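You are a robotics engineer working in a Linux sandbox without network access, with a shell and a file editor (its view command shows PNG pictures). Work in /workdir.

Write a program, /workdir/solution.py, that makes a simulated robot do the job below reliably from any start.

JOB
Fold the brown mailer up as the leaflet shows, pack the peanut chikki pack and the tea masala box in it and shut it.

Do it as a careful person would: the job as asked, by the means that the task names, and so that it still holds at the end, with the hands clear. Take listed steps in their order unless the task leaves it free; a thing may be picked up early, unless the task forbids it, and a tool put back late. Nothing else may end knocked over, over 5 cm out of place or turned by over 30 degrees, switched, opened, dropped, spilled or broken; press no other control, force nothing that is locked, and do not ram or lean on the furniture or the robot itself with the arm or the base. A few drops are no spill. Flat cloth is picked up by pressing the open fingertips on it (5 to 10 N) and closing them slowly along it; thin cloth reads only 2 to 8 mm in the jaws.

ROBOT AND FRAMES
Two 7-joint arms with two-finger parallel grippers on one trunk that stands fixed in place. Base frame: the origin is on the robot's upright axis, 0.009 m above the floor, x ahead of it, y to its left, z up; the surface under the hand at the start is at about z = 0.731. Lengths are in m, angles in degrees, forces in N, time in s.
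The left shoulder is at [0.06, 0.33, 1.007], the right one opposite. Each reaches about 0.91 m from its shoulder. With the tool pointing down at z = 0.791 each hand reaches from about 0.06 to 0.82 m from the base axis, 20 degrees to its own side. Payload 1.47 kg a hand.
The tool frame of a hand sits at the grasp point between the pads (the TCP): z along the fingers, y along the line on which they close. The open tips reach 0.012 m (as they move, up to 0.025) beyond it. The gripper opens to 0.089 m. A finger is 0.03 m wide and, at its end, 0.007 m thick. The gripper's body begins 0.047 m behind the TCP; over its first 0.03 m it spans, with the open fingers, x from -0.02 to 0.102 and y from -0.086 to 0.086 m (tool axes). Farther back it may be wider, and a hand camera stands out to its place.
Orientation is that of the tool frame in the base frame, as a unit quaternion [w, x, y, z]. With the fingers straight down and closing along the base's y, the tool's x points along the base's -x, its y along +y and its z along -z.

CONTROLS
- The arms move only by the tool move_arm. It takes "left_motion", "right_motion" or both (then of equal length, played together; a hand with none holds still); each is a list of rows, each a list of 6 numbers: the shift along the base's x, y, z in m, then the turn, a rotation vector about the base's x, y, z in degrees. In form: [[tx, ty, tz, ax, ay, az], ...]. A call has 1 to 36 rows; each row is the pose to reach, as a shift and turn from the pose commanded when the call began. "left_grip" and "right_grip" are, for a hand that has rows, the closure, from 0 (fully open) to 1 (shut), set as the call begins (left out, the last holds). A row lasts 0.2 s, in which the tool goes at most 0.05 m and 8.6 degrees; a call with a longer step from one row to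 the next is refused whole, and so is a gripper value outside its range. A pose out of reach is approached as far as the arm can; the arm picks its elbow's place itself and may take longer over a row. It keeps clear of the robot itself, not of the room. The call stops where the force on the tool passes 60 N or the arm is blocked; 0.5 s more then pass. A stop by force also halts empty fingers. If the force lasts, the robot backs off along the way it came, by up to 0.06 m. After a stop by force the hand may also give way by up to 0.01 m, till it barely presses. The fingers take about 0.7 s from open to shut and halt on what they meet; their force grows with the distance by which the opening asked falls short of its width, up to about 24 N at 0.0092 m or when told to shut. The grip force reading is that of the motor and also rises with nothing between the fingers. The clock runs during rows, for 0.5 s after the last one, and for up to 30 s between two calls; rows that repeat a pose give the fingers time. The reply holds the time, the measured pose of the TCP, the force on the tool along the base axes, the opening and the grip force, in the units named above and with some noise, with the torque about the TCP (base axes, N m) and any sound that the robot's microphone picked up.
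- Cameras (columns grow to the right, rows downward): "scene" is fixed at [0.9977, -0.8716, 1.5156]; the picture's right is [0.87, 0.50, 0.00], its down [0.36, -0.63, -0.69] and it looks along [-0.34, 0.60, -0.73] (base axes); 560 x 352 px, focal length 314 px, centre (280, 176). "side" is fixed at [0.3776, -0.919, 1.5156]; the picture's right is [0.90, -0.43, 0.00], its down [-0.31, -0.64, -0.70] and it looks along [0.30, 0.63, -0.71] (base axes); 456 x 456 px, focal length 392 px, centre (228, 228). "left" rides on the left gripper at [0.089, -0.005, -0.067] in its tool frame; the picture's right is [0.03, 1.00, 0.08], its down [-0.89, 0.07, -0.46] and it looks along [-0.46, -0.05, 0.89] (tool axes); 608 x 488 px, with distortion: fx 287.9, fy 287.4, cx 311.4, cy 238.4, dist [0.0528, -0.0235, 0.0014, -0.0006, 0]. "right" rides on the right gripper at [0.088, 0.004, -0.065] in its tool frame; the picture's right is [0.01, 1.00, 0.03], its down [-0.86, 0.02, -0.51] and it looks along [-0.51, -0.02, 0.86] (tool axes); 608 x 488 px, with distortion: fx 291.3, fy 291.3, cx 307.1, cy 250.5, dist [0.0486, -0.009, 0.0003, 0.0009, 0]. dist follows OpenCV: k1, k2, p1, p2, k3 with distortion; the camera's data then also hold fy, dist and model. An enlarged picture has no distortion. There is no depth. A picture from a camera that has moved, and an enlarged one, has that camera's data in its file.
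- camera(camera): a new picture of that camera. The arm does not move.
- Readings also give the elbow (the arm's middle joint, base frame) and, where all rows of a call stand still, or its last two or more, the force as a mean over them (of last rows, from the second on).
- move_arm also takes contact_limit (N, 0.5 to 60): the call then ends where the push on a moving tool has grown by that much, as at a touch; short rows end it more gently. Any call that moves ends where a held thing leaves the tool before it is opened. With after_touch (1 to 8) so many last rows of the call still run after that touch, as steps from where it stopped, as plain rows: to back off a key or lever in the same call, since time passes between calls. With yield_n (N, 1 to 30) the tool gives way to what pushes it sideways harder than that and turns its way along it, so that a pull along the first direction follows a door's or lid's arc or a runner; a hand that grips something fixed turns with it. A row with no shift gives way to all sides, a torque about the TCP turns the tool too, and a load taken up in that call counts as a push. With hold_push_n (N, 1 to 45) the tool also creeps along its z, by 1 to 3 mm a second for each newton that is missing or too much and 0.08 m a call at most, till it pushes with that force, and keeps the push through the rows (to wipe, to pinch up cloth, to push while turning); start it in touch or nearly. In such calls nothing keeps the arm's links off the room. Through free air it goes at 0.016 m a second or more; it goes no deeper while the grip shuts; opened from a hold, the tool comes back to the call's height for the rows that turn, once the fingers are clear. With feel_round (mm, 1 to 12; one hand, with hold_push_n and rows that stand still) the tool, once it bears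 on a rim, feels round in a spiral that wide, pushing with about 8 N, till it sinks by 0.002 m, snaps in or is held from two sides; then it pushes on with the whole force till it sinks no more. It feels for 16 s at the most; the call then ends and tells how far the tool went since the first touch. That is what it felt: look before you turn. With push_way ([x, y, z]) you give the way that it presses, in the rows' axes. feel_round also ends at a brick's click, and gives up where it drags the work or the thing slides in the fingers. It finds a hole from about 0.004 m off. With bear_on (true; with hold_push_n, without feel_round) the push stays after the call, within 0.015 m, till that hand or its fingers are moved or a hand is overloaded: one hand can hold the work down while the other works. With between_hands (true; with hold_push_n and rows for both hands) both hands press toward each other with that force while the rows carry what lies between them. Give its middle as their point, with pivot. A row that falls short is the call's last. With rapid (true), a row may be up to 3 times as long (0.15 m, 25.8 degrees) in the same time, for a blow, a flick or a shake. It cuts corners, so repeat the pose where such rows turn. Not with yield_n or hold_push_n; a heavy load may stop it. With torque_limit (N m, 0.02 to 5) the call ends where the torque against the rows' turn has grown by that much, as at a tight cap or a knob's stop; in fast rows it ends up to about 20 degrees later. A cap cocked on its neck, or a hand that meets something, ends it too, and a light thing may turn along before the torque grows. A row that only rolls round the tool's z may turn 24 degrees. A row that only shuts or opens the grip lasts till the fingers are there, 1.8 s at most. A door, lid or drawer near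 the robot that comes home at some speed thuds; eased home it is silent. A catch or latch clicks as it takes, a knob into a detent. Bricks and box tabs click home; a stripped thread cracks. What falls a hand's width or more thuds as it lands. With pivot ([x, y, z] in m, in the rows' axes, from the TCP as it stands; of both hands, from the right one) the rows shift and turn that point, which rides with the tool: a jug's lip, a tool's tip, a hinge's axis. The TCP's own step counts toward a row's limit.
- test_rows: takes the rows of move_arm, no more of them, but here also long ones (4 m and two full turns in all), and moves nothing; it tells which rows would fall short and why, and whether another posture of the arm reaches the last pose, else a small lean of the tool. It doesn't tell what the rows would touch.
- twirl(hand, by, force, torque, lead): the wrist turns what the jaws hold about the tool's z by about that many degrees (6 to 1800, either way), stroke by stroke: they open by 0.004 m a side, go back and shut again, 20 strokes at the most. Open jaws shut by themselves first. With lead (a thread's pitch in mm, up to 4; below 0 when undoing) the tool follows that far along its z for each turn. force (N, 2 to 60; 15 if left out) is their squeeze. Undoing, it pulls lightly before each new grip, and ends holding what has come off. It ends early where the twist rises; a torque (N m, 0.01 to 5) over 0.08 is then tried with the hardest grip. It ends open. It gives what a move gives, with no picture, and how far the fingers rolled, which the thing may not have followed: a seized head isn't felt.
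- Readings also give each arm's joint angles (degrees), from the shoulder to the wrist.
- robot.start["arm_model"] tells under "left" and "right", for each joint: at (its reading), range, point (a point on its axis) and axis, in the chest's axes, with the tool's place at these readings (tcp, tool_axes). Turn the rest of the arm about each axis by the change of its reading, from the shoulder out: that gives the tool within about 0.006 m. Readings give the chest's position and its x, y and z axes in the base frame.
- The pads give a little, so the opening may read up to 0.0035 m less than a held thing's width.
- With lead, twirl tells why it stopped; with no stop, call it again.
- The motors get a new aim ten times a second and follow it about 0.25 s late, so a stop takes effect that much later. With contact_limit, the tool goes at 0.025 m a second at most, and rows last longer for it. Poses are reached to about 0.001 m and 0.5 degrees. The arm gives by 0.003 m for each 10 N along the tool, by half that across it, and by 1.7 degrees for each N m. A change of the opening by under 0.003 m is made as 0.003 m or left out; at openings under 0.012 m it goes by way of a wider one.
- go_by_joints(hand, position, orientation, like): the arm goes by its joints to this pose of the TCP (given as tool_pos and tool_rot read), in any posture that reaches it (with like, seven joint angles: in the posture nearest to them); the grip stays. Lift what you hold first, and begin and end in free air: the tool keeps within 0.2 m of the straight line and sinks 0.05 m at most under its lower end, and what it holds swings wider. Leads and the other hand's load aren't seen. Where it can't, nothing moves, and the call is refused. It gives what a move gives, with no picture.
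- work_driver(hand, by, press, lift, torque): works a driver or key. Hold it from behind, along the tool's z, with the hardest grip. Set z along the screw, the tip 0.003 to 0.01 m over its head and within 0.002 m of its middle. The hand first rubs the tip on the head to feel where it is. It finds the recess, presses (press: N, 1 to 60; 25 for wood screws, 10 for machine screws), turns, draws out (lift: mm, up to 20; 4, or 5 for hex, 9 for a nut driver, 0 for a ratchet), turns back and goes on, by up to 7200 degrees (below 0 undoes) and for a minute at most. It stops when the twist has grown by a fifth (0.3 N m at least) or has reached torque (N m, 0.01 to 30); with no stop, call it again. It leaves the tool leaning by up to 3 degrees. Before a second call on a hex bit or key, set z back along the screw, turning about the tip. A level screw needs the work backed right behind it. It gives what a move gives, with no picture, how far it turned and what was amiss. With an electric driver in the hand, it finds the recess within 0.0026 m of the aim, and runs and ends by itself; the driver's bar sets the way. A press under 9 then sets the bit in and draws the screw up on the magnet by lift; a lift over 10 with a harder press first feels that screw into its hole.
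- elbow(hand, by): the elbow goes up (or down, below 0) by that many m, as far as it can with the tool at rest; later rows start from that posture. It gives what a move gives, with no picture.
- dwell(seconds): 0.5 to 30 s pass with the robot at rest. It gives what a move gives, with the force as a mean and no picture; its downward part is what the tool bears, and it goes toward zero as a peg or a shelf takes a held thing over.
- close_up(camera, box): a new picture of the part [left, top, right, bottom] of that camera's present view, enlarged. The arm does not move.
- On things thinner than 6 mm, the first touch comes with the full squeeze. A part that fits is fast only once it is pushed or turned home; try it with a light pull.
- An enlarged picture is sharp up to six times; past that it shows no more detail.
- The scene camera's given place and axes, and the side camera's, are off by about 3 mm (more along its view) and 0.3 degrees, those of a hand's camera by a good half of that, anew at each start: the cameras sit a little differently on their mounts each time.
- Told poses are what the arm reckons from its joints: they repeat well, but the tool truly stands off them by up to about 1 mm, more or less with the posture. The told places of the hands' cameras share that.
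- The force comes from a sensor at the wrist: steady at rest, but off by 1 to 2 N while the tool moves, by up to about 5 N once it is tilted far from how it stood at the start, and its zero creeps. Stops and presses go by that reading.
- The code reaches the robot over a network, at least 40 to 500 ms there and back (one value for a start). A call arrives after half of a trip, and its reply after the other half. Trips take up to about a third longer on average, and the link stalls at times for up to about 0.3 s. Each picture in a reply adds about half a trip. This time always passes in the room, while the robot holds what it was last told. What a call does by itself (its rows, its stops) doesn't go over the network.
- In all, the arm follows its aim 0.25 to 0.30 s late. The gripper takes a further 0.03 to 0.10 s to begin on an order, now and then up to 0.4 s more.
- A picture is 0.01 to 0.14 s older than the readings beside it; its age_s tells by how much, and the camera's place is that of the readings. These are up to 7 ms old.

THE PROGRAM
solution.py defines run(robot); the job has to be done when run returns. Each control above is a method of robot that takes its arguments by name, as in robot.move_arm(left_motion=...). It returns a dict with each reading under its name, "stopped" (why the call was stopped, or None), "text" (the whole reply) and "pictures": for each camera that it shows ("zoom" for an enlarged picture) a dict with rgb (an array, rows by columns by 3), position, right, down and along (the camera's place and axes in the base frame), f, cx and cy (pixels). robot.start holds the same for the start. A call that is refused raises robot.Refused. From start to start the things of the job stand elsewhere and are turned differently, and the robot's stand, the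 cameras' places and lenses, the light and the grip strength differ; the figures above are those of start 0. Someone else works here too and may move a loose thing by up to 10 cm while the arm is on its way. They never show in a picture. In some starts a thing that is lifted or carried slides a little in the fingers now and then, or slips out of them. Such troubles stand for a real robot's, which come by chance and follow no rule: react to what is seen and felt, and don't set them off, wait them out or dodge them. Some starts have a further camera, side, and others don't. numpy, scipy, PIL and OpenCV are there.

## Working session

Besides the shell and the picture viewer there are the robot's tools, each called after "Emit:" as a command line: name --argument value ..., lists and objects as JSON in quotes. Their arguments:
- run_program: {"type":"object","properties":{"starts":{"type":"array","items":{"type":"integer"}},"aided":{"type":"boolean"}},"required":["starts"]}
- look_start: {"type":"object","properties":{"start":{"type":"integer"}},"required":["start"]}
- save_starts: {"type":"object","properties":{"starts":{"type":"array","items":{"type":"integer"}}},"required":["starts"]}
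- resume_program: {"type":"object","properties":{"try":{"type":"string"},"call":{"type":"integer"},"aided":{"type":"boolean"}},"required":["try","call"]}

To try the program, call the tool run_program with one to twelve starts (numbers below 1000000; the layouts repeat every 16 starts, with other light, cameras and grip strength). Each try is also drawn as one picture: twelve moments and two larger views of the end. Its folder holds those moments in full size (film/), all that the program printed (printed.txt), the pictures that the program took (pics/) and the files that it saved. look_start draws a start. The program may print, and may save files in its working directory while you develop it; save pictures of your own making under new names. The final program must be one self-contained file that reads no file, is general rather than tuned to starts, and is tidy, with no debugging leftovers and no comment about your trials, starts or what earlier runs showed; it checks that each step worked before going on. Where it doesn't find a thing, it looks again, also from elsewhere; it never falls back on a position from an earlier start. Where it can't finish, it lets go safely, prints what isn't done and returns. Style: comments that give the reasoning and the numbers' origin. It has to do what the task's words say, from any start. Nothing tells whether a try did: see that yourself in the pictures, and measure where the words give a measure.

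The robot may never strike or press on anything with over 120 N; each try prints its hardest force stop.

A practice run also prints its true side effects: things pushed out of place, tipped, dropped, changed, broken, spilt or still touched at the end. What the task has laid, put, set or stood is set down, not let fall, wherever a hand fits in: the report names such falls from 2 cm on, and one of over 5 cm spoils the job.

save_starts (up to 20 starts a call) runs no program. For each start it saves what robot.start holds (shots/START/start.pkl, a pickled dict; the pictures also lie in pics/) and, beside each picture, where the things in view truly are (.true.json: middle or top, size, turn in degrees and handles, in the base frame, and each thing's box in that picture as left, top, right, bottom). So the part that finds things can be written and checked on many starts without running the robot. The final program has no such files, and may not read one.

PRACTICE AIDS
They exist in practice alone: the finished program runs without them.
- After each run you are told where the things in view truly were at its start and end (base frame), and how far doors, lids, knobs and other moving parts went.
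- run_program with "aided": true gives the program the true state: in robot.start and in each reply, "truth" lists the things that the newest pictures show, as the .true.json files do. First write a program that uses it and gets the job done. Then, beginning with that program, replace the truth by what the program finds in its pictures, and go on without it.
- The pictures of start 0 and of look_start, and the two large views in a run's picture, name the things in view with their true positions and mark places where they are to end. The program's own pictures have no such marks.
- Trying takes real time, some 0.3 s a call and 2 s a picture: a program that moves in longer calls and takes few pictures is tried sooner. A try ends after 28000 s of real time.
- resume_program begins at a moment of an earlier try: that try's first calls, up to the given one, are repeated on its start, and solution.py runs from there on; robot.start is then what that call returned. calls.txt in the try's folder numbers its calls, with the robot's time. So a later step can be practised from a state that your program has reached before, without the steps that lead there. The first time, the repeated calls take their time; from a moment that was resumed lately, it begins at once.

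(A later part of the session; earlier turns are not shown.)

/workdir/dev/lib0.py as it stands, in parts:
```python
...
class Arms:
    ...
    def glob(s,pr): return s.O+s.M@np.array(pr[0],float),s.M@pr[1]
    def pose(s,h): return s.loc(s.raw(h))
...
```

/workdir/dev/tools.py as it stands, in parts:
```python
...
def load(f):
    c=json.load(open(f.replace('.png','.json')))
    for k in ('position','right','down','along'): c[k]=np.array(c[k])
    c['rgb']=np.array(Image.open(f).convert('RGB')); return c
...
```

View /workdir/dev/a.png

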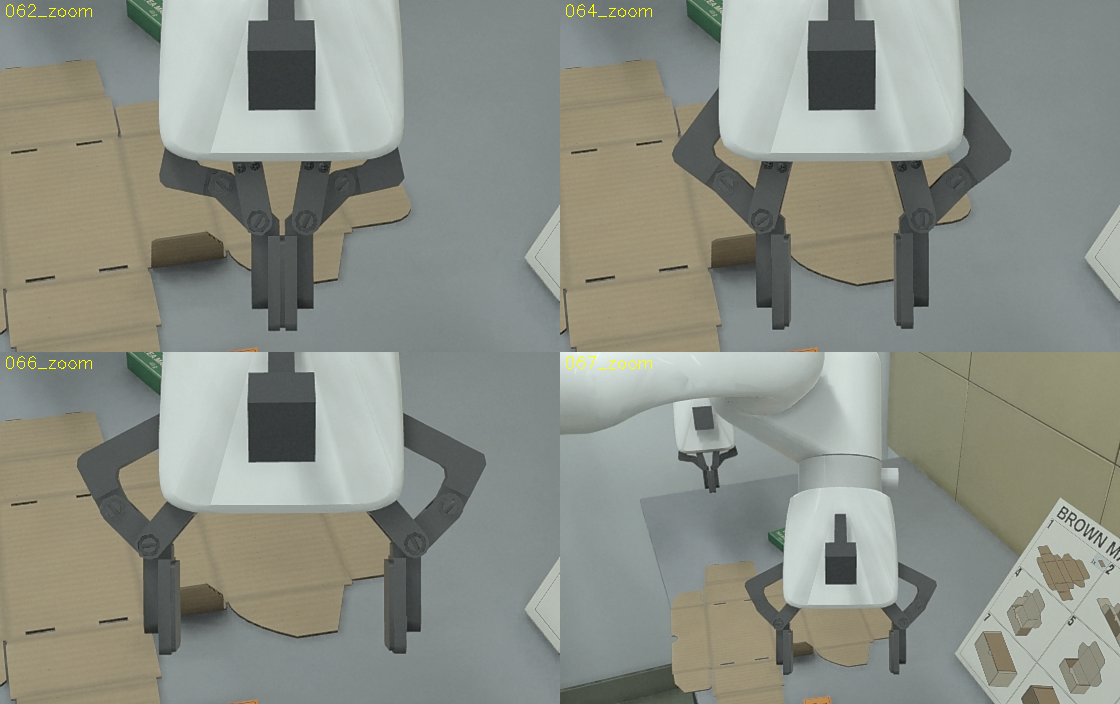

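```bash
cd /workdir
cat > dev/sim.py <<'EOF'
"""My own rough model of the cell, for designing motions (not used by the solution)."""
import numpy as np, mujoco, pickle, json, glob, cv2
from scipy.spatial.transform import Rotation as Rot
from PIL import Image
f=lambda a:' '.join('%.6g'%x for x in np.ravel(a))
class Refused(Exception): pass
def things(s):
    th={}
    for fn in glob.glob('/workdir/shots/%d/pics/*.true.json'%s):
        for t in json.load(open(fn))['things']: th[t['name']]=t
    return th
def panels():
    P={}
    rect=lambda a,b,c,d:[(a,c),(b,c),(b,d),(a,d)]
    P['base']=(None,None,None,[rect(-54,54,-93,93)],0)
    P['front wall']=('base',(-54,0),(0,1),[rect(-106,-54,-90,90),rect(-117,-106,11,90),rect(-117,-106,-90,-11)],180)
    P['back wall']=('base',(54,0),(0,-1),[rect(54,117,-90,90)],180)
    P['lid']=('back wall',(117,0),(0,-1),[rect(117,221,-81,81)],164)
    P['lid flap']=('lid',(221,0),(0,-1),[[(221,77),(260,77),(272,71),(278,58),(278,-58),(272,-71),(260,-77),(221,-77)]],154)
    for n,s in (('left ',1),('right ',-1)):
        m=lambda p,k=1:[(k*a,s*b) for a,b in p]
        ear=[(57,90),(114.5,90),(113,115),(99.5,139.5),(61,139.5),(57,135.5)]
        P[n+'front ear']=('front wall',(-85,90*s),(s,0),[m(ear,-1)],57)
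        P[n+'back ear']=('back wall',(85,90*s),(s,0),[m(ear)],57)
        P[n+'outer wall']=('base',(0,93*s),(s,0),[m([(54,93),(55.5,100),(55.5,156),(-55.5,156),(-55.5,100),(-54,93)])],108)
        P[n+'wall top']=(n+'outer wall',(0,156*s),(s,0),[m(rect(-51.5,51.5,156,163.3))],103)
        P[n+'inner wall']=(n+'wall top',(0,163.3*s),(s,0),[m([(51,163.3),(48.5,223.5),(-48.5,223.5),(-51,163.3)])],102)
        P[n+'lid wing']=('lid',(170,81*s),(s,0),[m([(119.5,81),(121,92),(128,106),(144,123),(163,136),(197,136),(215,81)])],95)
    return P
def build(s,mu_pad,mu_card,pose=None):
    st=pickle.load(open('/workdir/shots/%d/start.pkl'%s,'rb')); th=things(s); meshes=[]; eq=[]; act=[]
    def mesh(v):
        meshes.append('<mesh name="m%d" vertex="%s"/>'%(len(meshes),f(np.array(v)/1000))); return 'type="mesh" mesh="m%d"'%(len(meshes)-1)
    zt=th['brown mailer']['foot_top_z'][0]; c=th['brown mailer']['centre']; yaw=th['brown mailer']['yaw']+90
    if pose: c=pose[:2]; yaw=pose[2]
    P=panels()
    def panel(n):
        par,piv,ax,polys,L=P[n]
        x='<body name="%s" %s>'%(n,'pos="%s" euler="0 0 %g"'%(f([c[0],c[1],zt+.0015]),yaw) if par is None else '')
        x+='<freejoint/>' if par is None else '<joint name="%s" pos="%s 0" axis="%s 0" range="-100 172" armature="2e-5" damping="%g" solimplimit=".99 .999 .001" solreflimit=".004 1"/>'%(n,f(np.array(piv)/1000),f(ax),L*3e-5)
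        for i,p in enumerate(polys): x+='<geom name="%s:%d" %s density="170" friction="%g" rgba=".75 .58 .36 1"/>'%(n,i,mesh([(a,b,z) for a,b in p for z in (-1.5,1.5)]),mu_card)
        return x+''.join(panel(k) for k in P if P[k][0]==n)+'</body>'
    w='<geom name="table" type="plane" size="2 2 1" pos="0 0 %g" friction=".3" rgba=".45 .47 .5 1"/>'%zt+panel('base')
    for n,col in (('peanut chikki pack','.9 .4 .1 1'),('tea masala box','.1 .4 .2 1')):
        t=th[n]; w+='<body name="%s" pos="%s" euler="0 0 %g"><freejoint/><geom name="%s" type="box" size="%s" mass=".06" friction=".4" rgba="%s"/></body>'%(n,f([t['centre'][0],t['centre'][1],zt+t['size'][2]/2]),t['yaw'],n,f(np.array(t['size'])/2),col)
    for h,bit in (('left',2),('right',4)):
        m=st['arm_model'][h]; pt=np.array(m['point'])+[0,0,1.007]; tcp=np.array(m['tcp'])+[0,0,1.007]
        R=Rot.from_matrix(np.array(m['tool_axes']).T); q=R.as_quat()[[3,0,1,2]]; zax=R.as_matrix()[:,2]
        col='contype="%d" conaffinity="%d"'%(bit,7-bit); W=col+' rgba=".9 .9 .9 1" mass="0" friction=".5"'; B=col+' rgba=".2 .2 .2 1" friction=".6"'
        for i in range(7):
            w+='<body name="%s%d" gravcomp="1"><inertial pos="%s" mass="1" diaginertia=".003 .003 .003"/><joint name="%s%d" pos="%s" axis="%s" ref="%g" armature=".1"/>'%(h,i,f(pt[i]),h,i,f(pt[i]),f(m['axis'][i]),m['at'][i])
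            kp=[1500,1500,1000,1000,1000,800,800][i]*.55; act.append('<position joint="%s%d" kp="%g" kv="%g"/>'%(h,i,kp,kp*.1))
            if i==2: w+='<geom name="%s upper" type="capsule" fromto="%s %s" size=".055" %s/>'%(h,f(pt[1]),f(pt[3]),W)
            if i==4: w+='<geom name="%s fore" type="capsule" fromto="%s %s" size=".05" %s/>'%(h,f(pt[3]),f(pt[5]),W)
            if i==5: w+='<geom name="%s wrist" type="capsule" fromto="%s %s" size=".042" %s/>'%(h,f(pt[6]-.03*zax),f(pt[6]-.11*zax),W)
        w+='<body name="%s tool" gravcomp="1" pos="%s" quat="%s">'%(h,f(tcp),f(q))
        w+='<geom name="%s body" %s %s/>'%(h,mesh([(a*x,b*y,z) for x,y,z in ((20,42,-47),(21,51,-58),(26,50,-110),(32,25,-110),(37,12,-148),(14,38,-148),(28,28,-148)) for a in (1,-1) for b in (1,-1)]),W)
        w+='<geom name="%s cam" type="box" size=".012 .012 .012" pos=".094 0 -.078" euler="0 -29 0" mass="0" %s/><geom name="%s stalk" type="capsule" size=".006" fromto=".09 0 -.08 .03 0 -.115" mass="0" %s/>'%(h,B,h,B)
        w+='<geom name="%s xbox" type="box" size=".012 .021 .021" pos="-.047 0 -.095" mass="0" %s/>'%(h,B)
        for k in (1,-1):
            n='%s f%d'%(h,k); yz=lambda p:[(a*x,k*y,z) for x,y,z in p for a in (1,-1)]
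            w+='<body gravcomp="1"><joint name="%s" pos="0 %g -.0909" axis="%d 0 0" armature=".005" damping=".1"/><geom name="%s knuckle" %s mass=".03" %s/>'%(n,k*.035,k,n,mesh(yz([(6,35,-97),(6,83,-75),(6,86,-69),(6,76,-45),(6,66,-46),(6,32,-86)])),B)
            w+='<body gravcomp="1"><joint name="%sb" pos="0 %g -.04886" axis="%d 0 0" armature=".005"/>'%(n,k*.070465,-k)
            y0=44.45; t=11.7
            w+='<geom name="%s finger" %s mass=".04" %s/>'%(n,mesh(yz([(12,y0+1,t),(12,y0+6,t),(15.5,y0+1,t-4),(15.5,y0+6,t-4),(5,y0+13,t-9),(8,y0+13,t-14),(15.5,y0+1,t-40),(15.5,y0+6,t-40),(8,y0+4,t-50),(8,y0+31,t-57),(8,y0+24,t-67),(8,y0+31,t-65)])),B)
            w+='<geom name="%s pad" type="box" size=".015 .002 .0185" pos="0 %g %g" mass="0" %s rgba=".35 .2 .2 1" friction="%g" priority="1"/></body></body>'%(n,k*(y0+2)/1000,(t-1.2-18.5)/1000,col,mu_pad)
            eq.append('<joint joint1="%sb" joint2="%s" solref=".004 1" solimp=".99 .999 .001"/>'%(n,n))
        eq.append('<joint joint1="%s f-1" joint2="%s f1" solref=".004 1" solimp=".99 .999 .001"/>'%(h,h))
        act.append('<position joint="%s f1" kp="30" kv=".5" forcerange="-2.5 2.5"/>'%h)
        w+='</body>'*8
    for n in ('left','right'): eq.append('<connect name="%s latch" body1="%s inner wall" body2="base" anchor="0 0 0" active="false" solref=".004 1" solimp=".98 .99 .001"/>'%(n,n))
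    xml='<mujoco><option timestep=".002" integrator="implicitfast" cone="elliptic" impratio="20"/><default><geom solref=".004 1" solimp=".99 .998 .001"/></default><asset>%s</asset><worldbody>%s</worldbody><equality>%s</equality><actuator>%s</actuator></mujoco>'%(''.join(meshes),w,''.join(eq),''.join(act))
    return mujoco.MjModel.from_xml_string(xml),st,P,th
HANDS=('left','right')
class Robot:
    Refused=Refused; local=True
    def __init__(s,start,keep=.55,stiff=1.,mu_pad=.9,mu_card=.4,pose=None):
        s.m,s.st,s.P,s.th=build(start,mu_pad,mu_card,pose); m=s.m; s.d=mujoco.MjData(m); s.k=mujoco.MjData(m); s._n=0
        s.names=[n for n in s.P if n!='base']; s.jid=np.array([m.joint(n).id for n in s.names]); s.qa=m.jnt_qposadr[s.jid]
        s.My=np.array([s.P[n][4] for n in s.names])*1e-3*stiff; s.keep=keep; s.mx=np.zeros(len(s.names)); s.mn=s.mx.copy(); s.peak=s.mx.copy()
        s.aq={h:m.jnt_qposadr[m.joint(h+'0').id]+np.arange(7) for h in HANDS}; s.av={h:m.jnt_dofadr[m.joint(h+'0').id]+np.arange(7) for h in HANDS}
        s.q={h:s.d.qpos[s.aq[h]].copy() for h in HANDS}; s.g={h:0. for h in HANDS}; s.gt=dict(s.g)
        s.rng=np.radians(s.st['arm_model']['left']['range']); s.hits={}; s.frames=[]; s.F={h:np.zeros(3) for h in HANDS}; s.film=None
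        s.gn=[m.geom(i).name for i in range(m.ngeom)]; s.side=np.array([(m.geom_contype[i]==2)+2*(m.geom_contype[i]==4) for i in range(m.ngeom)])
        s.tick(5); s.cmd={h:s.fk(h,s.q[h]) for h in HANDS}
        s.start=dict(s.read(),arm_model=s.st['arm_model'],pictures=s.st['pictures'])
    def fk(s,h,q):
        s.k.qpos[s.aq[h]]=q; mujoco.mj_kinematics(s.m,s.k); b=s.k.body(h+' tool'); return b.xpos.copy(),b.xmat.reshape(3,3).copy()
    def ik(s,h,p,R,q,it=12):
        q=q.copy(); j=s.m.joint(h+'0').id
        for _ in range(it):
            p0,R0=s.fk(h,q); e=np.r_[(p-p0)/.3,Rot.from_matrix(R@R0.T).as_rotvec()]
            if np.abs(e).max()<2e-5: break
            ax=s.k.xaxis[j:j+7]; J=np.vstack([np.cross(ax,p0-s.k.xanchor[j:j+7]).T/.3,ax.T])
            d=J.T@np.linalg.solve(J@J.T+1e-3*np.eye(6),e); q=np.clip(q+d*min(1,.2/np.abs(d).max()),s.rng[:,0],s.rng[:,1])
        return q,np.linalg.norm(e)*.3
    def tick(s,n):
        m,d=s.m,s.d; y=np.radians(8)
        for _ in range(n):
            for i,h in enumerate(HANDS):
                s.g[h]+=np.clip(s.gt[h]-s.g[h],-.025,.025); d.ctrl[8*i:8*i+7]=s.q[h]; d.ctrl[8*i+7]=s.g[h]
            for _ in range(2):
                a=d.qpos[s.qa]; s.peak=np.maximum(s.peak,a); up=a>s.mx; s.mx=np.maximum(s.mx,a); r=s.keep*np.maximum(s.mx-y,0)
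                s.mn=np.where(up,r,np.minimum(s.mn,a)); r2=r-s.keep*np.maximum(r-y-s.mn,0)
                m.qpos_spring[s.qa]=r2; m.jnt_stiffness[s.jid]=s.My/np.maximum(np.maximum(s.mx-r,r2-s.mn),1.3*y)
                mujoco.mj_step(m,d,5)
            for n_,k in (('left',1),('right',-1)):
                e=m.equality(n_+' latch').id
                if not d.eq_active[e]:
                    b=d.body(n_+' inner wall'); c=d.body('base'); loc=np.array([0,k*.2235,0]); p=c.xmat.reshape(3,3).T@(b.xpos+b.xmat.reshape(3,3)@loc-c.xpos)
                    if .0845<k*p[1]<.089 and p[2]<.0042:
                        m.eq_data[e,:3]=loc; m.eq_data[e,3:6]=p; d.eq_active[e]=1; s.sound='click'
            s.F={h:np.zeros(3) for h in HANDS}; f6=np.zeros(6); G=d.contact.geom
            for i in np.nonzero(s.side[G].sum(1))[0] if d.ncon else []:
                mujoco.mj_contactForce(m,d,i,f6); F=d.contact.frame[i].reshape(3,3).T@f6[:3]; a,b=G[i]
                if s.side[a]: s.F[HANDS[s.side[a]-1]]-=F
                if s.side[b]: s.F[HANDS[s.side[b]-1]]+=F
                if not s.side[a]: a,b=b,a
                key=(s.gn[a][0].upper()+'.'+s.gn[a].split()[-1],''.join(x[0] for x in s.gn[b].split()) if ' ' in s.gn[b] and not s.side[b] else s.gn[b].split(':')[0]); s.hits[key]=max(s.hits.get(key,0),f6[0])
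            if s.film and d.time>=s.film[0]: s.film[0]=d.time+s.film[1]; s.snap(*s.film[2:])
    def angles(s): return dict(zip(s.names,np.degrees(s.d.qpos[s.qa])))
    def truth(s):
        out=[]
        for n,b,dy in (('brown mailer','base',-90),('peanut chikki pack',)*2+(0,),('tea masala box',)*2+(0,)):
            b=s.d.body(b); R=b.xmat.reshape(3,3); sz=s.th[n]['size']
            out.append(dict(name=n,centre=b.xpos.tolist(),size=sz,yaw=np.degrees(np.arctan2(R[1,0],R[0,0]))+dy,tilt=np.degrees(np.arccos(min(1,R[2,2]))),foot_top_z=[b.xpos[2]-sz[2]/2,b.xpos[2]+sz[2]/2]))
        for n,a in s.angles().items():
            b=s.d.body(n); out.append(dict(name='brown mailer '+n,now=a,pivot=(b.xpos+b.xmat.reshape(3,3)@np.r_[s.P[n][1],0]/1000).tolist()))
        return out
    def read(s,stopped=None,note=''):
        r=dict(stopped=stopped,time_s=s.d.time,pictures={},truth=s.truth())
        if getattr(s,'sound',None): note+='\nsound: '+s.sound; s.sound=None
        for h in HANDS:
            b=s.d.body(h+' tool'); r[h+'_tool_pos']=b.xpos.tolist(); r[h+'_tool_rot']=b.xquat.tolist(); r[h+'_ft_force']=s.F[h].tolist()
            a=s.d.joint(h+' f1').qpos[0]; r[h+'_opening']=2*(.055*np.sin(.7008-a)+.035-.026015); r[h+'_joint angles']=np.degrees(s.d.qpos[s.aq[h]]).round(1).tolist(); r[h+'_grasp_force']=0
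        r['text']=note; return r
    def move_arm(s,left_motion=None,right_motion=None,left_grip=None,right_grip=None,contact_limit=None,**kw):
        s._n+=1; rows={h:np.array(r,float) for h,r in zip(HANDS,(left_motion,right_motion)) if r is not None}; note=''; stopped=None
        for h,g in zip(HANDS,(left_grip,right_grip)):
            if g is not None:
                assert h in rows and 0<=g<=1
                s.gt[h]=.7008-np.arcsin(((1-g)*.0889/2-.008985)/.055)+(.08 if g>=1 else 0)*0
        for h,r in rows.items():
            assert len(r)<=36; r=np.vstack([np.zeros(6),r]); R=Rot.from_rotvec(r[:,3:],degrees=True)
            if np.linalg.norm(np.diff(r[:,:3],axis=0),axis=1).max()>.05 or np.degrees((R[1:]*R[:-1].inv()).magnitude()).max()>8.6: raise Refused('step')
        c0=dict(s.cmd); F0=dict(s.F)
        for i in range(len(next(iter(rows.values())))):
            q0=dict(s.q); q1={}; n=10; prev=dict(s.cmd)
            for h,r in rows.items():
                s.cmd[h]=(c0[h][0]+r[i,:3],Rot.from_rotvec(r[i,3:],degrees=True).as_matrix()@c0[h][1]); q1[h],e=s.ik(h,*s.cmd[h],s.q[h],25)
                if e>.002: note='%s hand out of reach row %d by %.0f q %s'%(h,i,e*1000,np.degrees(q1[h]).round())
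                n=max(n,int(np.abs(q1[h]-q0[h]).max()/.03))
                if contact_limit: n=max(n,int(np.linalg.norm(s.cmd[h][0]-prev[h][0])/.0005))
            for k in range(1,n+1):
                for h in rows: s.q[h]=q0[h]+(q1[h]-q0[h])*k/n
                s.tick(1)
                if max(np.linalg.norm(s.F[h]) for h in HANDS)>60: stopped='force'
                if contact_limit and max(np.linalg.norm(s.F[h]-F0[h]) for h in rows)>contact_limit: stopped='touch'
                if stopped: break
            if stopped:
                for h in HANDS: s.q[h]=s.d.qpos[s.aq[h]].copy(); s.cmd[h]=s.fk(h,s.q[h])
                note+=' stopped '+stopped; break
        if 'reach' in note:
            for h in rows: s.cmd[h]=s.fk(h,s.q[h])
        s.tick(25)
        while any(abs(s.g[h]-s.gt[h])>1e-6 for h in HANDS): s.tick(10)
        return s.read(stopped,note)
    def go_by_joints(s,hand,position,orientation,like=None):
        s._n+=1; h=hand; R=Rot.from_quat(np.array(orientation)[[1,2,3,0]]).as_matrix(); q0=s.q[h]
        q1,e=s.ik(h,np.array(position),R,q0 if like is None else np.radians(like),100)
        if e>.002: raise Refused('no way')
        n=int(np.abs(q1-q0).max()/.03)+5
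        for k in range(1,n+1): s.q[h]=q0+(q1-q0)*k/n; s.tick(1)
        s.cmd[h]=(np.array(position),R); s.tick(25); return s.read()
    def dwell(s,seconds): s._n+=1; s.tick(int(min(seconds,1)*50)); return s.read()
    def camera(s,camera): s._n+=1; return dict(truth=s.truth(),pictures={})
    def close_up(s,**k): s._n+=1; return {}
    def snap(s,label='',az=-120,el=25,dist=.9,at=(0,0,.07),fov=.5,size=(400,320)):
        b=s.d.body('base'); Rb=b.xmat.reshape(3,3); yaw=np.arctan2(Rb[1,0],Rb[0,0]); az=np.radians(az)+yaw; el=np.radians(el)
        back=np.array([np.cos(az)*np.cos(el),np.sin(az)*np.cos(el),np.sin(el)]); right=np.array([-np.sin(az),np.cos(az),0]); up=np.cross(back,right)
        W,H=size; x,y=np.meshgrid((np.arange(W)-W/2)/W*fov,(H/2-np.arange(H))/W*fov); v=(-back+x[...,None]*right+y[...,None]*up).reshape(-1,3); v/=np.linalg.norm(v,axis=1)[:,None]
        gid=np.zeros(W*H,np.int32); ds=np.zeros(W*H); nr=np.zeros(W*H*3)
        mujoco.mj_multiRay(s.m,s.d,b.xpos+Rb@np.array(at)+dist*back,v.ravel(),None,True,-1,gid,ds,nr,W*H,5.)
        nr=nr.reshape(-1,3); l=back*.5+np.array([0,0,.7])+right*.35; sh=.4+.6*np.abs(nr@l/np.linalg.norm(l))
        im=(s.m.geom_rgba[gid,:3]*sh[:,None]*255*(gid>=0)[:,None]).reshape(H,W,3); g=s.m.geom_bodyid[gid].reshape(H,W)
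        im[:-1,:-1][(g[:-1,:-1]!=g[1:,:-1])|(g[:-1,:-1]!=g[:-1,1:])]*=.55; im=im.astype(np.uint8)
        cv2.putText(im,'%s %.1f'%(label,s.d.time),(3,13),0,.45,(255,255,0),1); s.frames.append(im)
    def sheet(s,cols=4,out='/workdir/dev/a.png'):
        fr=s.frames+[s.frames[0]*0]*(-len(s.frames)%cols); Image.fromarray(np.vstack([np.hstack(fr[i:i+cols]) for i in range(0,len(fr),cols)])).save(out)
EOF
python3 - <<'EOF'
import sys,time; sys.path.insert(0,'/workdir/dev')
from sim import *
r=Robot(2); t=time.time(); r.move_arm(left_motion=[[0.01*k,-0.01*k,-0.02*k,0,0,0] for k in range(1,11)],left_grip=1); print(time.time()-t,r.d.time,r.read()['left_opening']); t=time.time(); r.snap(fov=1.0); r.snap(az=-90); print(time.time()-t); r.sheet(2)
for s in range(16):
    th=things(s); m=th['brown mailer']; a=np.radians(m['yaw']+90); M=np.array([[np.cos(a),-np.sin(a)],[np.sin(a),np.cos(a)]])
    print(s,m['yaw']+90,[(n[:7],((np.array(t['centre'][:2])-m['centre'][:2])@M*1000).round().tolist(),round(t['yaw']-m['yaw']) if 'pack' in n or 'box' in n else t['size']) for n,t in th.items() if 'mailer' not in n])
EOF
```

```text
0.33161449432373047 2.5999999999999353 1.3064676056273594e-08
0.1265554428100586
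0 3.0 [('peanut ', [94.0, 287.0], 13), ('tea mas', [88.0, -253.0], -37)]
1 -21.0 [('peanut ', [-76.0, 334.0], 7), ('tea mas', [97.0, -267.0], -33)]
2 -4.0 [('peanut ', [95.0, -254.0], -1), ('tea mas', [123.0, 276.0], 22)]
3 17.0 [('peanut ', [213.0, 244.0], -52), ('tea mas', [-57.0, -332.0], -12), ('tamarin', [-71.0, -549.0], [0.089, 0.089, 0.112]), ('steel t', [229.0, 461.0], [0.075, 0.075, 0.105])]
4 -20.0 [('peanut ', [-50.0, 395.0], 15), ('tea mas', [149.0, -220.0], -11)]
5 -25.0 [('peanut ', [148.0, -184.0], 189), ('tea mas', [-158.0, 191.0], 203)]
6 3.0 [('peanut ', [105.0, 213.0], 44), ('tea mas', [-38.0, -306.0], 11)]
7 -34.0 [('peanut ', [-134.0, 274.0], 17), ('tea mas', [177.0, -251.0], 41)]
8 13.0 [('peanut ', [213.0, 317.0], -29), ('tea mas', [-95.0, -235.0], -56), ('cleaner', [196.0, 493.0], [0.1, 0.062, 0.252]), ('steel w', [35.0, -510.0], [0.072, 0.072, 0.227])]
9 -7.0 [('peanut ', [169.0, -267.0], -29), ('tea mas', [-12.0, 334.0], 8)]
10 0.0 [('peanut ', [81.0, 342.0], 18), ('tea mas', [128.0, -315.0], 9)]
11 -16.0 [('peanut ', [220.0, -194.0], -19), ('tea mas', [-47.0, 312.0], 7), ('tamarin', [306.0, -453.0], [0.091, 0.091, 0.099])]
12 10.0 [('peanut ', [-72.0, -296.0], -29), ('tea mas', [117.0, 290.0], 0)]
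13 17.0 [('peanut ', [186.0, 301.0], -43), ('tea mas', [9.0, -312.0], 7), ('rice ti', [221.0, 523.0], [0.1, 0.097, 0.113])]
14 1.0 [('peanut ', [-27.0, 281.0], 19), ('tea mas', [38.0, -292.0], -2)]
15 -42.0 [('peanut ', [-209.0, 241.0], 49), ('tea mas', [199.0, -191.0], 44), ('rice ti', [-236.0, 451.0], [0.1, 0.097, 0.113])]
```

View /workdir/dev/a.png

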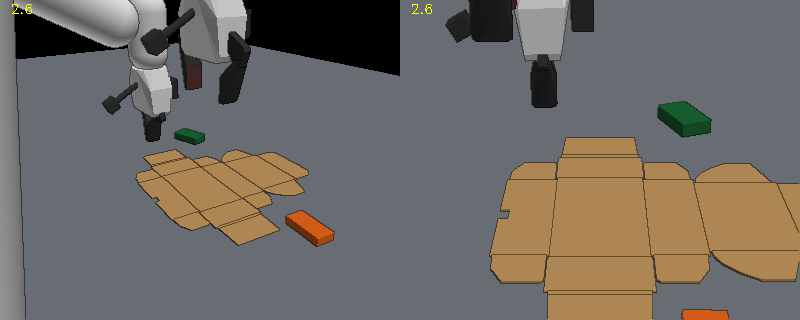

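```bash
cd /workdir && ls -la . dev runs && cat dev/lib0.py
```

```text
.:
total 44
drwxr-xr-x  8 agent agent  4096 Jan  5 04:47 .
drwxr-xr-x 22 root  root   4096 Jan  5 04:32 ..
drwxr-xr-x  2 agent agent  4096 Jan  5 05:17 __pycache__
drwxr-xr-x  2 agent agent  4096 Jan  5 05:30 dev
drwxr-xr-x  2 agent agent  4096 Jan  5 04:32 pics
drwxr-xr-x 12 agent agent  4096 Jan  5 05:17 runs
drwxr-xr-x 18 agent agent  4096 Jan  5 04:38 shots
-rw-r--r--  1 agent agent 11926 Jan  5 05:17 solution.py
drwxr-xr-x  3 agent agent  4096 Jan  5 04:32 start0

dev:
total 21380
drwxr-xr-x 2 agent agent    4096 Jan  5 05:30 .
drwxr-xr-x 8 agent agent    4096 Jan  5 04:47 ..
-rw-r--r-- 1 agent agent   19155 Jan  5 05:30 a.png
-rw-r--r-- 1 agent agent 5763288 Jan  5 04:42 all_left.png
-rw-r--r-- 1 agent agent 5750657 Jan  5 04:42 all_right.png
-rw-r--r-- 1 agent agent 4296131 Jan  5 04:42 all_scene.png
-rw-r--r-- 1 agent agent 4456472 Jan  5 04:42 all_side.png
-rw-r--r-- 1 agent agent 1533953 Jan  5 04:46 blank.png
-rw-r--r-- 1 agent agent    2378 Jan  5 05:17 exp.py
-rw-r--r-- 1 agent agent    9548 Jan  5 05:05 lib0.py
-rw-r--r-- 1 agent agent     148 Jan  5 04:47 log.sh
-rw-r--r-- 1 agent agent      89 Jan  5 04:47 mk.sh
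-rw-r--r-- 1 agent agent   15881 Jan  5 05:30 sim.py
-rw-r--r-- 1 agent agent    1604 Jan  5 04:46 tools.py
-rw-r--r-- 1 agent agent     728 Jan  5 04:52 z.py

runs:
total 48
drwxr-xr-x 12 agent agent 4096 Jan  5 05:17 .
drwxr-xr-x  8 agent agent 4096 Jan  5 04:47 ..
drwxr-xr-x  4 agent agent 4096 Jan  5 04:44 002_start2
drwxr-xr-x  4 agent agent 4096 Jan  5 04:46 003_start2
drwxr-xr-x  4 agent agent 4096 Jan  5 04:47 004_start2
drwxr-xr-x  4 agent agent 4096 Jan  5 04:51 005_start2
drwxr-xr-x  4 agent agent 4096 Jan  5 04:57 006_start2
drwxr-xr-x  4 agent agent 4096 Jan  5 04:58 007_start2
drwxr-xr-x  4 agent agent 4096 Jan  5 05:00 008_start2
drwxr-xr-x  4 agent agent 4096 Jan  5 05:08 009_start2
drwxr-xr-x  4 agent agent 4096 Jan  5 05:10 010_start2
drwxr-xr-x  4 agent agent 4096 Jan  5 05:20 011_start2
import time, pickle
import numpy as np
from scipy.spatial.transform import Rotation as Rot, Slerp
np.set_printoptions(precision=1,suppress=True,linewidth=200)
def quat_R(q): return Rot.from_quat([q[1],q[2],q[3],q[0]]).as_matrix()
def R_quat(R):
    q=Rot.from_matrix(R).as_quat(); return [float(q[3]),float(q[0]),float(q[1]),float(q[2])]
def rot(axis,deg):
    a=np.asarray(axis,float); return Rot.from_rotvec(a/np.linalg.norm(a)*np.radians(deg)).as_matrix()
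DOWN=np.diag([-1.,1,-1])
X,Y,Z=np.eye(3)
def sind(a): return np.sin(np.radians(a))
def cosd(a): return np.cos(np.radians(a))
def down(yaw):
    "tool down, camera towards yaw"
    return rot(Z,yaw-180)@DOWN
def tipz(opening):
    y=35.465-(88.9-opening)/2
    return 59.1+np.sqrt(55.0**2-y*y)+61-150
LOG=open('log.txt','w')
def log(*a): print(*a,file=LOG,flush=True)
class Arms:
    "poses in the mailer frame, mm"
    def __init__(s,robot):
        s.robot=robot; s.last=robot.start
        if 'left_tool_pos' not in s.last: s.last=robot.dwell(seconds=0.5)
        s.O=np.zeros(3); s.M=np.eye(3)
        s.cmd={h:s.raw(h) for h in ('left','right')}
    def raw(s,h): return np.array(s.last[h+'_tool_pos'])*1000,quat_R(s.last[h+'_tool_rot'])
    def loc(s,pr): return s.M.T@(pr[0]-s.O),s.M.T@pr[1]
    def glob(s,pr): return s.O+s.M@np.array(pr[0],float),s.M@pr[1]
    def pose(s,h): return s.loc(s.raw(h))
    def aim(s,h): return s.loc(s.cmd[h])
    def force(s,h): return s.M.T@np.array(s.last[h+'_ft_force'])
    def truth(s,cams=('scene',)):
        th={}
        for c in cams:
            for t in s.robot.camera(camera=c)['truth']: th[t['name'].replace('brown mailer ','')]=t
        s.th=th
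        short=lambda n:''.join(w[0] for w in n.split())
        m=th.get('brown mailer')
        log('   TRUTH',' '.join('%s=%.0f'%(short(n),t['now']) for n,t in sorted(th.items()) if 'now' in t and abs(t['now'])>0.6),'| base',(s.M.T@(np.array(m['centre'])*1000-s.O),m['yaw'],m['tilt']) if m else None)
        return th
    def frame_from_truth(s,truth):
        th={t['name'].replace('brown mailer ',''):t for t in truth}
        ref={'front wall':(-54,0),'back wall':(54,0),'left outer wall':(0,93),'right outer wall':(0,-93)}
        if all(abs(t.get('now',0))<1 for t in truth):
            ref.update({'left wall top':(0,156),'right wall top':(0,-156),'left inner wall':(0,163.3),'right inner wall':(0,-163.3),'lid':(117,0)})
        a=np.array([ref[n] for n in ref if n in th]+[(0,0)],float); b=np.array([th[n]['pivot'][:2] for n in ref if n in th]+[th['brown mailer']['centre'][:2]])*1000
        za=a@[1,1j]; zb=b@[1,1j]; q=((zb-zb.mean())*np.conj(za-za.mean())).sum(); q/=abs(q); o=zb.mean()-q*za.mean()
        m=th['brown mailer']; z=(m['foot_top_z'][0]+m['foot_top_z'][1]+m['centre'][2])/3*1000-1.5
        s.O=np.array([o.real,o.imag,z]); s.M=rot(Z,np.degrees(np.angle(q))); log('frame',s.O,np.degrees(np.angle(q)))
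    def go(s,step=40,astep=7,lg=None,rg=None,hold=0,tag='',**kw):
        tg={h:kw.pop(h) for h in ('left','right') if h in kw}
        tg={h:([w] if isinstance(w,tuple) else w) for h,w in tg.items()}
        tg={h:[s.cmd[h]]+[s.glob(x) for x in w] for h,w in tg.items()}
        rows={h:[] for h in tg}
        for i in range(len(next(iter(tg.values())))-1):
            n=1
            for h,w in tg.items():
                n=max(n,int(np.ceil(np.linalg.norm(w[i+1][0]-w[i][0])/step-1e-6)),int(np.ceil(np.degrees(Rot.from_matrix(w[i+1][1]@w[i][1].T).magnitude())/astep-1e-6)))
            for h,w in tg.items():
                rv=Rot.from_matrix(w[i+1][1]@w[i][1].T).as_rotvec()
                rows[h]+=[(w[i][0]+(w[i+1][0]-w[i][0])*k/n,Rot.from_rotvec(rv*k/n).as_matrix()@w[i][1]) for k in range(1,n+1)]
        for h in rows: rows[h]+=[rows[h][-1]]*hold
        N=len(next(iter(rows.values())))
        for a in range(0,N,36):
            k=dict(kw)
            for h in rows:
                p0,R0=s.cmd[h]
                k[h+'_motion']=[[float(x) for x in np.r_[(p-p0)/1000,np.degrees(Rot.from_matrix(R@R0.T).as_rotvec())]] for p,R in rows[h][a:a+36]]
            if a==0 and lg is not None: k['left_grip']=float(np.clip(1-lg/88.9,0,1))
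            if a==0 and rg is not None: k['right_grip']=float(np.clip(1-rg/88.9,0,1))
            s.last=s.robot.move_arm(**k)
            for h in rows: s.cmd[h]=rows[h][a:a+36][-1]
            short=[l for l in s.last['text'].split('\n') if not l.startswith(('time_s','left_','right_','chest','left joints','right joints'))]
            if s.last['stopped'] or any('out of reach' in l for l in short):
                for h in rows: s.cmd[h]=s.raw(h)
            if tag is not None: s.report(tag,('left','right'),[x[:110] for x in short])
            if s.last['stopped']: break
        return s.last
    def report(s,tag,hands,extra=''):
        log('#%d'%s.robot._n,tag,'t%.0f'%s.last['time_s'],*['%s %s F%s o%.1f'%(h[0],s.pose(h)[0],s.force(h),s.last[h+'_opening']*1000) for h in hands],extra or '')
    def joints(s,h,pr,like=None):
        p,R=s.glob(pr); k={} if like is None else {'like':[float(x) for x in like]}
        s.last=s.robot.go_by_joints(hand=h,position=[float(x) for x in p/1000],orientation=R_quat(R),**k)
        s.cmd[h]=(p,R); s.report('joints',[h],s.last[h+'_joint angles'])
    def zoom(s,camera,P,half):
        cam=s.cams[camera]; d=(s.O+s.M@np.array(P,float))/1000-cam['position']; w=d@cam['along']
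        c=np.array([cam['cx']+cam['f']*(d@cam['right'])/w,cam['cy']+cam['f']*(d@cam['down'])/w]); H,W=cam['rgb'].shape[:2]
        r=half/1000*cam['f']/w; rx=r*W/H
        b=[max(0,int(c[0]-rx)),max(0,int(c[1]-r)),min(W,int(c[0]+rx)),min(H,int(c[1]+r))]
        return s.robot.close_up(camera=camera,box=b)
def at(point,R,local):
    "TCP pose that puts the tool point local at point"
    return np.array(point,float)-R@np.array(local,float),R
class Kin:
    def __init__(s,m,chest=(0,0,1007)):
        s.at=np.array(m['at']); s.rng=np.array(m['range']); s.pt=np.array(m['point'])*1000+chest
        s.ax=np.array(m['axis']); s.ax/=np.linalg.norm(s.ax,axis=1)[:,None]
        s.tcp=np.array(m['tcp'])*1000+chest; s.R=Rot.from_matrix(np.array(m['tool_axes']).T).as_matrix()
    def fk(s,q):
        Rs=Rot.from_rotvec(s.ax*np.radians(np.array(q)-s.at)[:,None]).as_matrix()
        R=np.eye(3); t=np.zeros(3); pts=[]; axs=[]
        for i in range(7):
            pts.append(R@s.pt[i]+t); axs.append(R@s.ax[i])
            t=t+R@(s.pt[i]-Rs[i]@s.pt[i]); R=R@Rs[i]
        return R@s.tcp+t,R@s.R,np.array(pts),np.array(axs)
    def ik(s,p,R,q,rest=None,it=60):
        q=np.array(q,float)
        for k in range(it):
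            p0,R0,pts,axs=s.fk(q)
            e=np.r_[(p-p0)/300,Rot.from_matrix(R@R0.T).as_rotvec()]
            J=np.vstack([np.cross(axs,p0-pts).T/300,axs.T])
            Ji=J.T@np.linalg.inv(J@J.T+1e-4*np.eye(6))
            d=Ji@e
            if rest is not None and k<it-10:
                g=np.zeros(7); g[2]=np.radians(rest-q[2])
                d+=0.5*(np.eye(7)-Ji@J)@g
            d*=min(1,0.3/(np.abs(d).max()+1e-9))
            q=np.clip(q+np.degrees(d),s.rng[:,0]+2,s.rng[:,1]-2)
            if np.abs(d).max()<1e-4: break
        return q,np.linalg.norm(e)*300
def begin(robot):
    A=Arms(robot); A.frame_from_truth(robot.start['truth']); A.cams=robot.start['pictures']
    for h,sg in (('left',1),('right',-1)):
        K=Kin(robot.start['arm_model'][h]); pr=(np.array([480,sg*300,1030.]),down(sg*90))
        q,e=K.ik(*pr,[0,0,0,100,0,90,90],rest=0)
        A.joints(h,A.loc(pr),q)
    return A
def shift(A,h,d,**k):
    p,R=A.aim(h); return A.go(**{h:(p+np.array(d,float),R)},**k)
def touch(A,h,d,lim=2.5,step=0.7,tag='touch'):
    shift(A,h,d,step=max(step,np.linalg.norm(d)/35.9),contact_limit=lim,tag=None)
    shift(A,h,[0,0,0],hold=2,tag=tag)
    return A.pose(h)[0],A.force(h)
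MODEL=None
def kin(A,h):
    m={'at': [97.48, -28.65, -75.25, 111.2, -28.37, 78.32, -149.74], 'range': [[-175.0, 175.0], [-116.0, 118.0], [-175.0, 175.0], [-3.0, 181.0], [-175.0, 175.0], [-95.0, 178.0], [-175.0, 175.0]], 'point': [[0.06, -0.33, 0.0], [0.06, -0.33, 0.0], [0.0783, -0.4693, 0.2571], [0.1271, -0.451, 0.2635], [0.4468, -0.3058, 0.2606], [0.4468, -0.3058, 0.2606], [0.5123, -0.2675, 0.1635]], 'axis': [[0.0, 0.0, 1.0], [-0.9915, -0.1302, 0.0], [0.0624, -0.4754, 0.8776], [-0.3629, 0.8083, 0.4636], [0.8442, 0.4958, -0.2036], [-0.5068, 0.8621, -0.0019], [0.0, -0.0022, -1.0]], 'tcp': [0.5123, -0.2679, 0.0137], 'tool_axes': [[-1.0, -0.0033, 0.0], [-0.0032, 1.0, -0.0022], [0.0, -0.0022, -1.0]]}
    if h=='left': m={'at': [49.91, -13.77, -22.99, 122.29, -5.65, 70.5, -150.57], 'range': m['range'], 'point': [[0.06, 0.33, 0.0], [0.06, 0.33, 0.0], [0.0151, 0.3833, 0.2846], [0.061, 0.3606, 0.2961], [0.3684, 0.1961, 0.2545], [0.3684, 0.1961, 0.2545], [0.4347, 0.1588, 0.1575]], 'axis': [[0.0, 0.0, -1.0], [0.765, 0.644, 0.0], [0.1533, -0.1821, -0.9713], [0.46, 0.883, -0.0929], [-0.8212, 0.4629, 0.3336], [0.491, 0.8712, -0.0001], [-0.0002, 0.0002, 1.0]], 'tcp': [0.4347, 0.1588, 0.0077], 'tool_axes': [[-1.0, -0.0003, -0.0002], [-0.0003, 1.0, -0.0002], [0.0002, -0.0002, -1.0]]}
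    return Kin(m)
def compliance(A,h):
    p,R,pts,axs=kin(A,h).fk(A.last[h+'_joint angles']); J=np.cross(axs,p+R[:,2]*20-pts).T/1000
    C=J@np.diag(1/np.array([1500,1500,1000,1000,1000,800,800.]))@J.T*1000+R@np.diag([.15,.15,.3])@R.T
    return A.M.T@C@A.M*1.13
def press(A,h,F,n=2):
    for i in range(n):
        shift(A,h,-compliance(A,h)@(np.array(F)-A.force(h))*0.9,step=4,hold=2,tag='press'); log('   off',A.pose(h)[0]-A.aim(h)[0],'model',compliance(A,h)@A.force(h))
```

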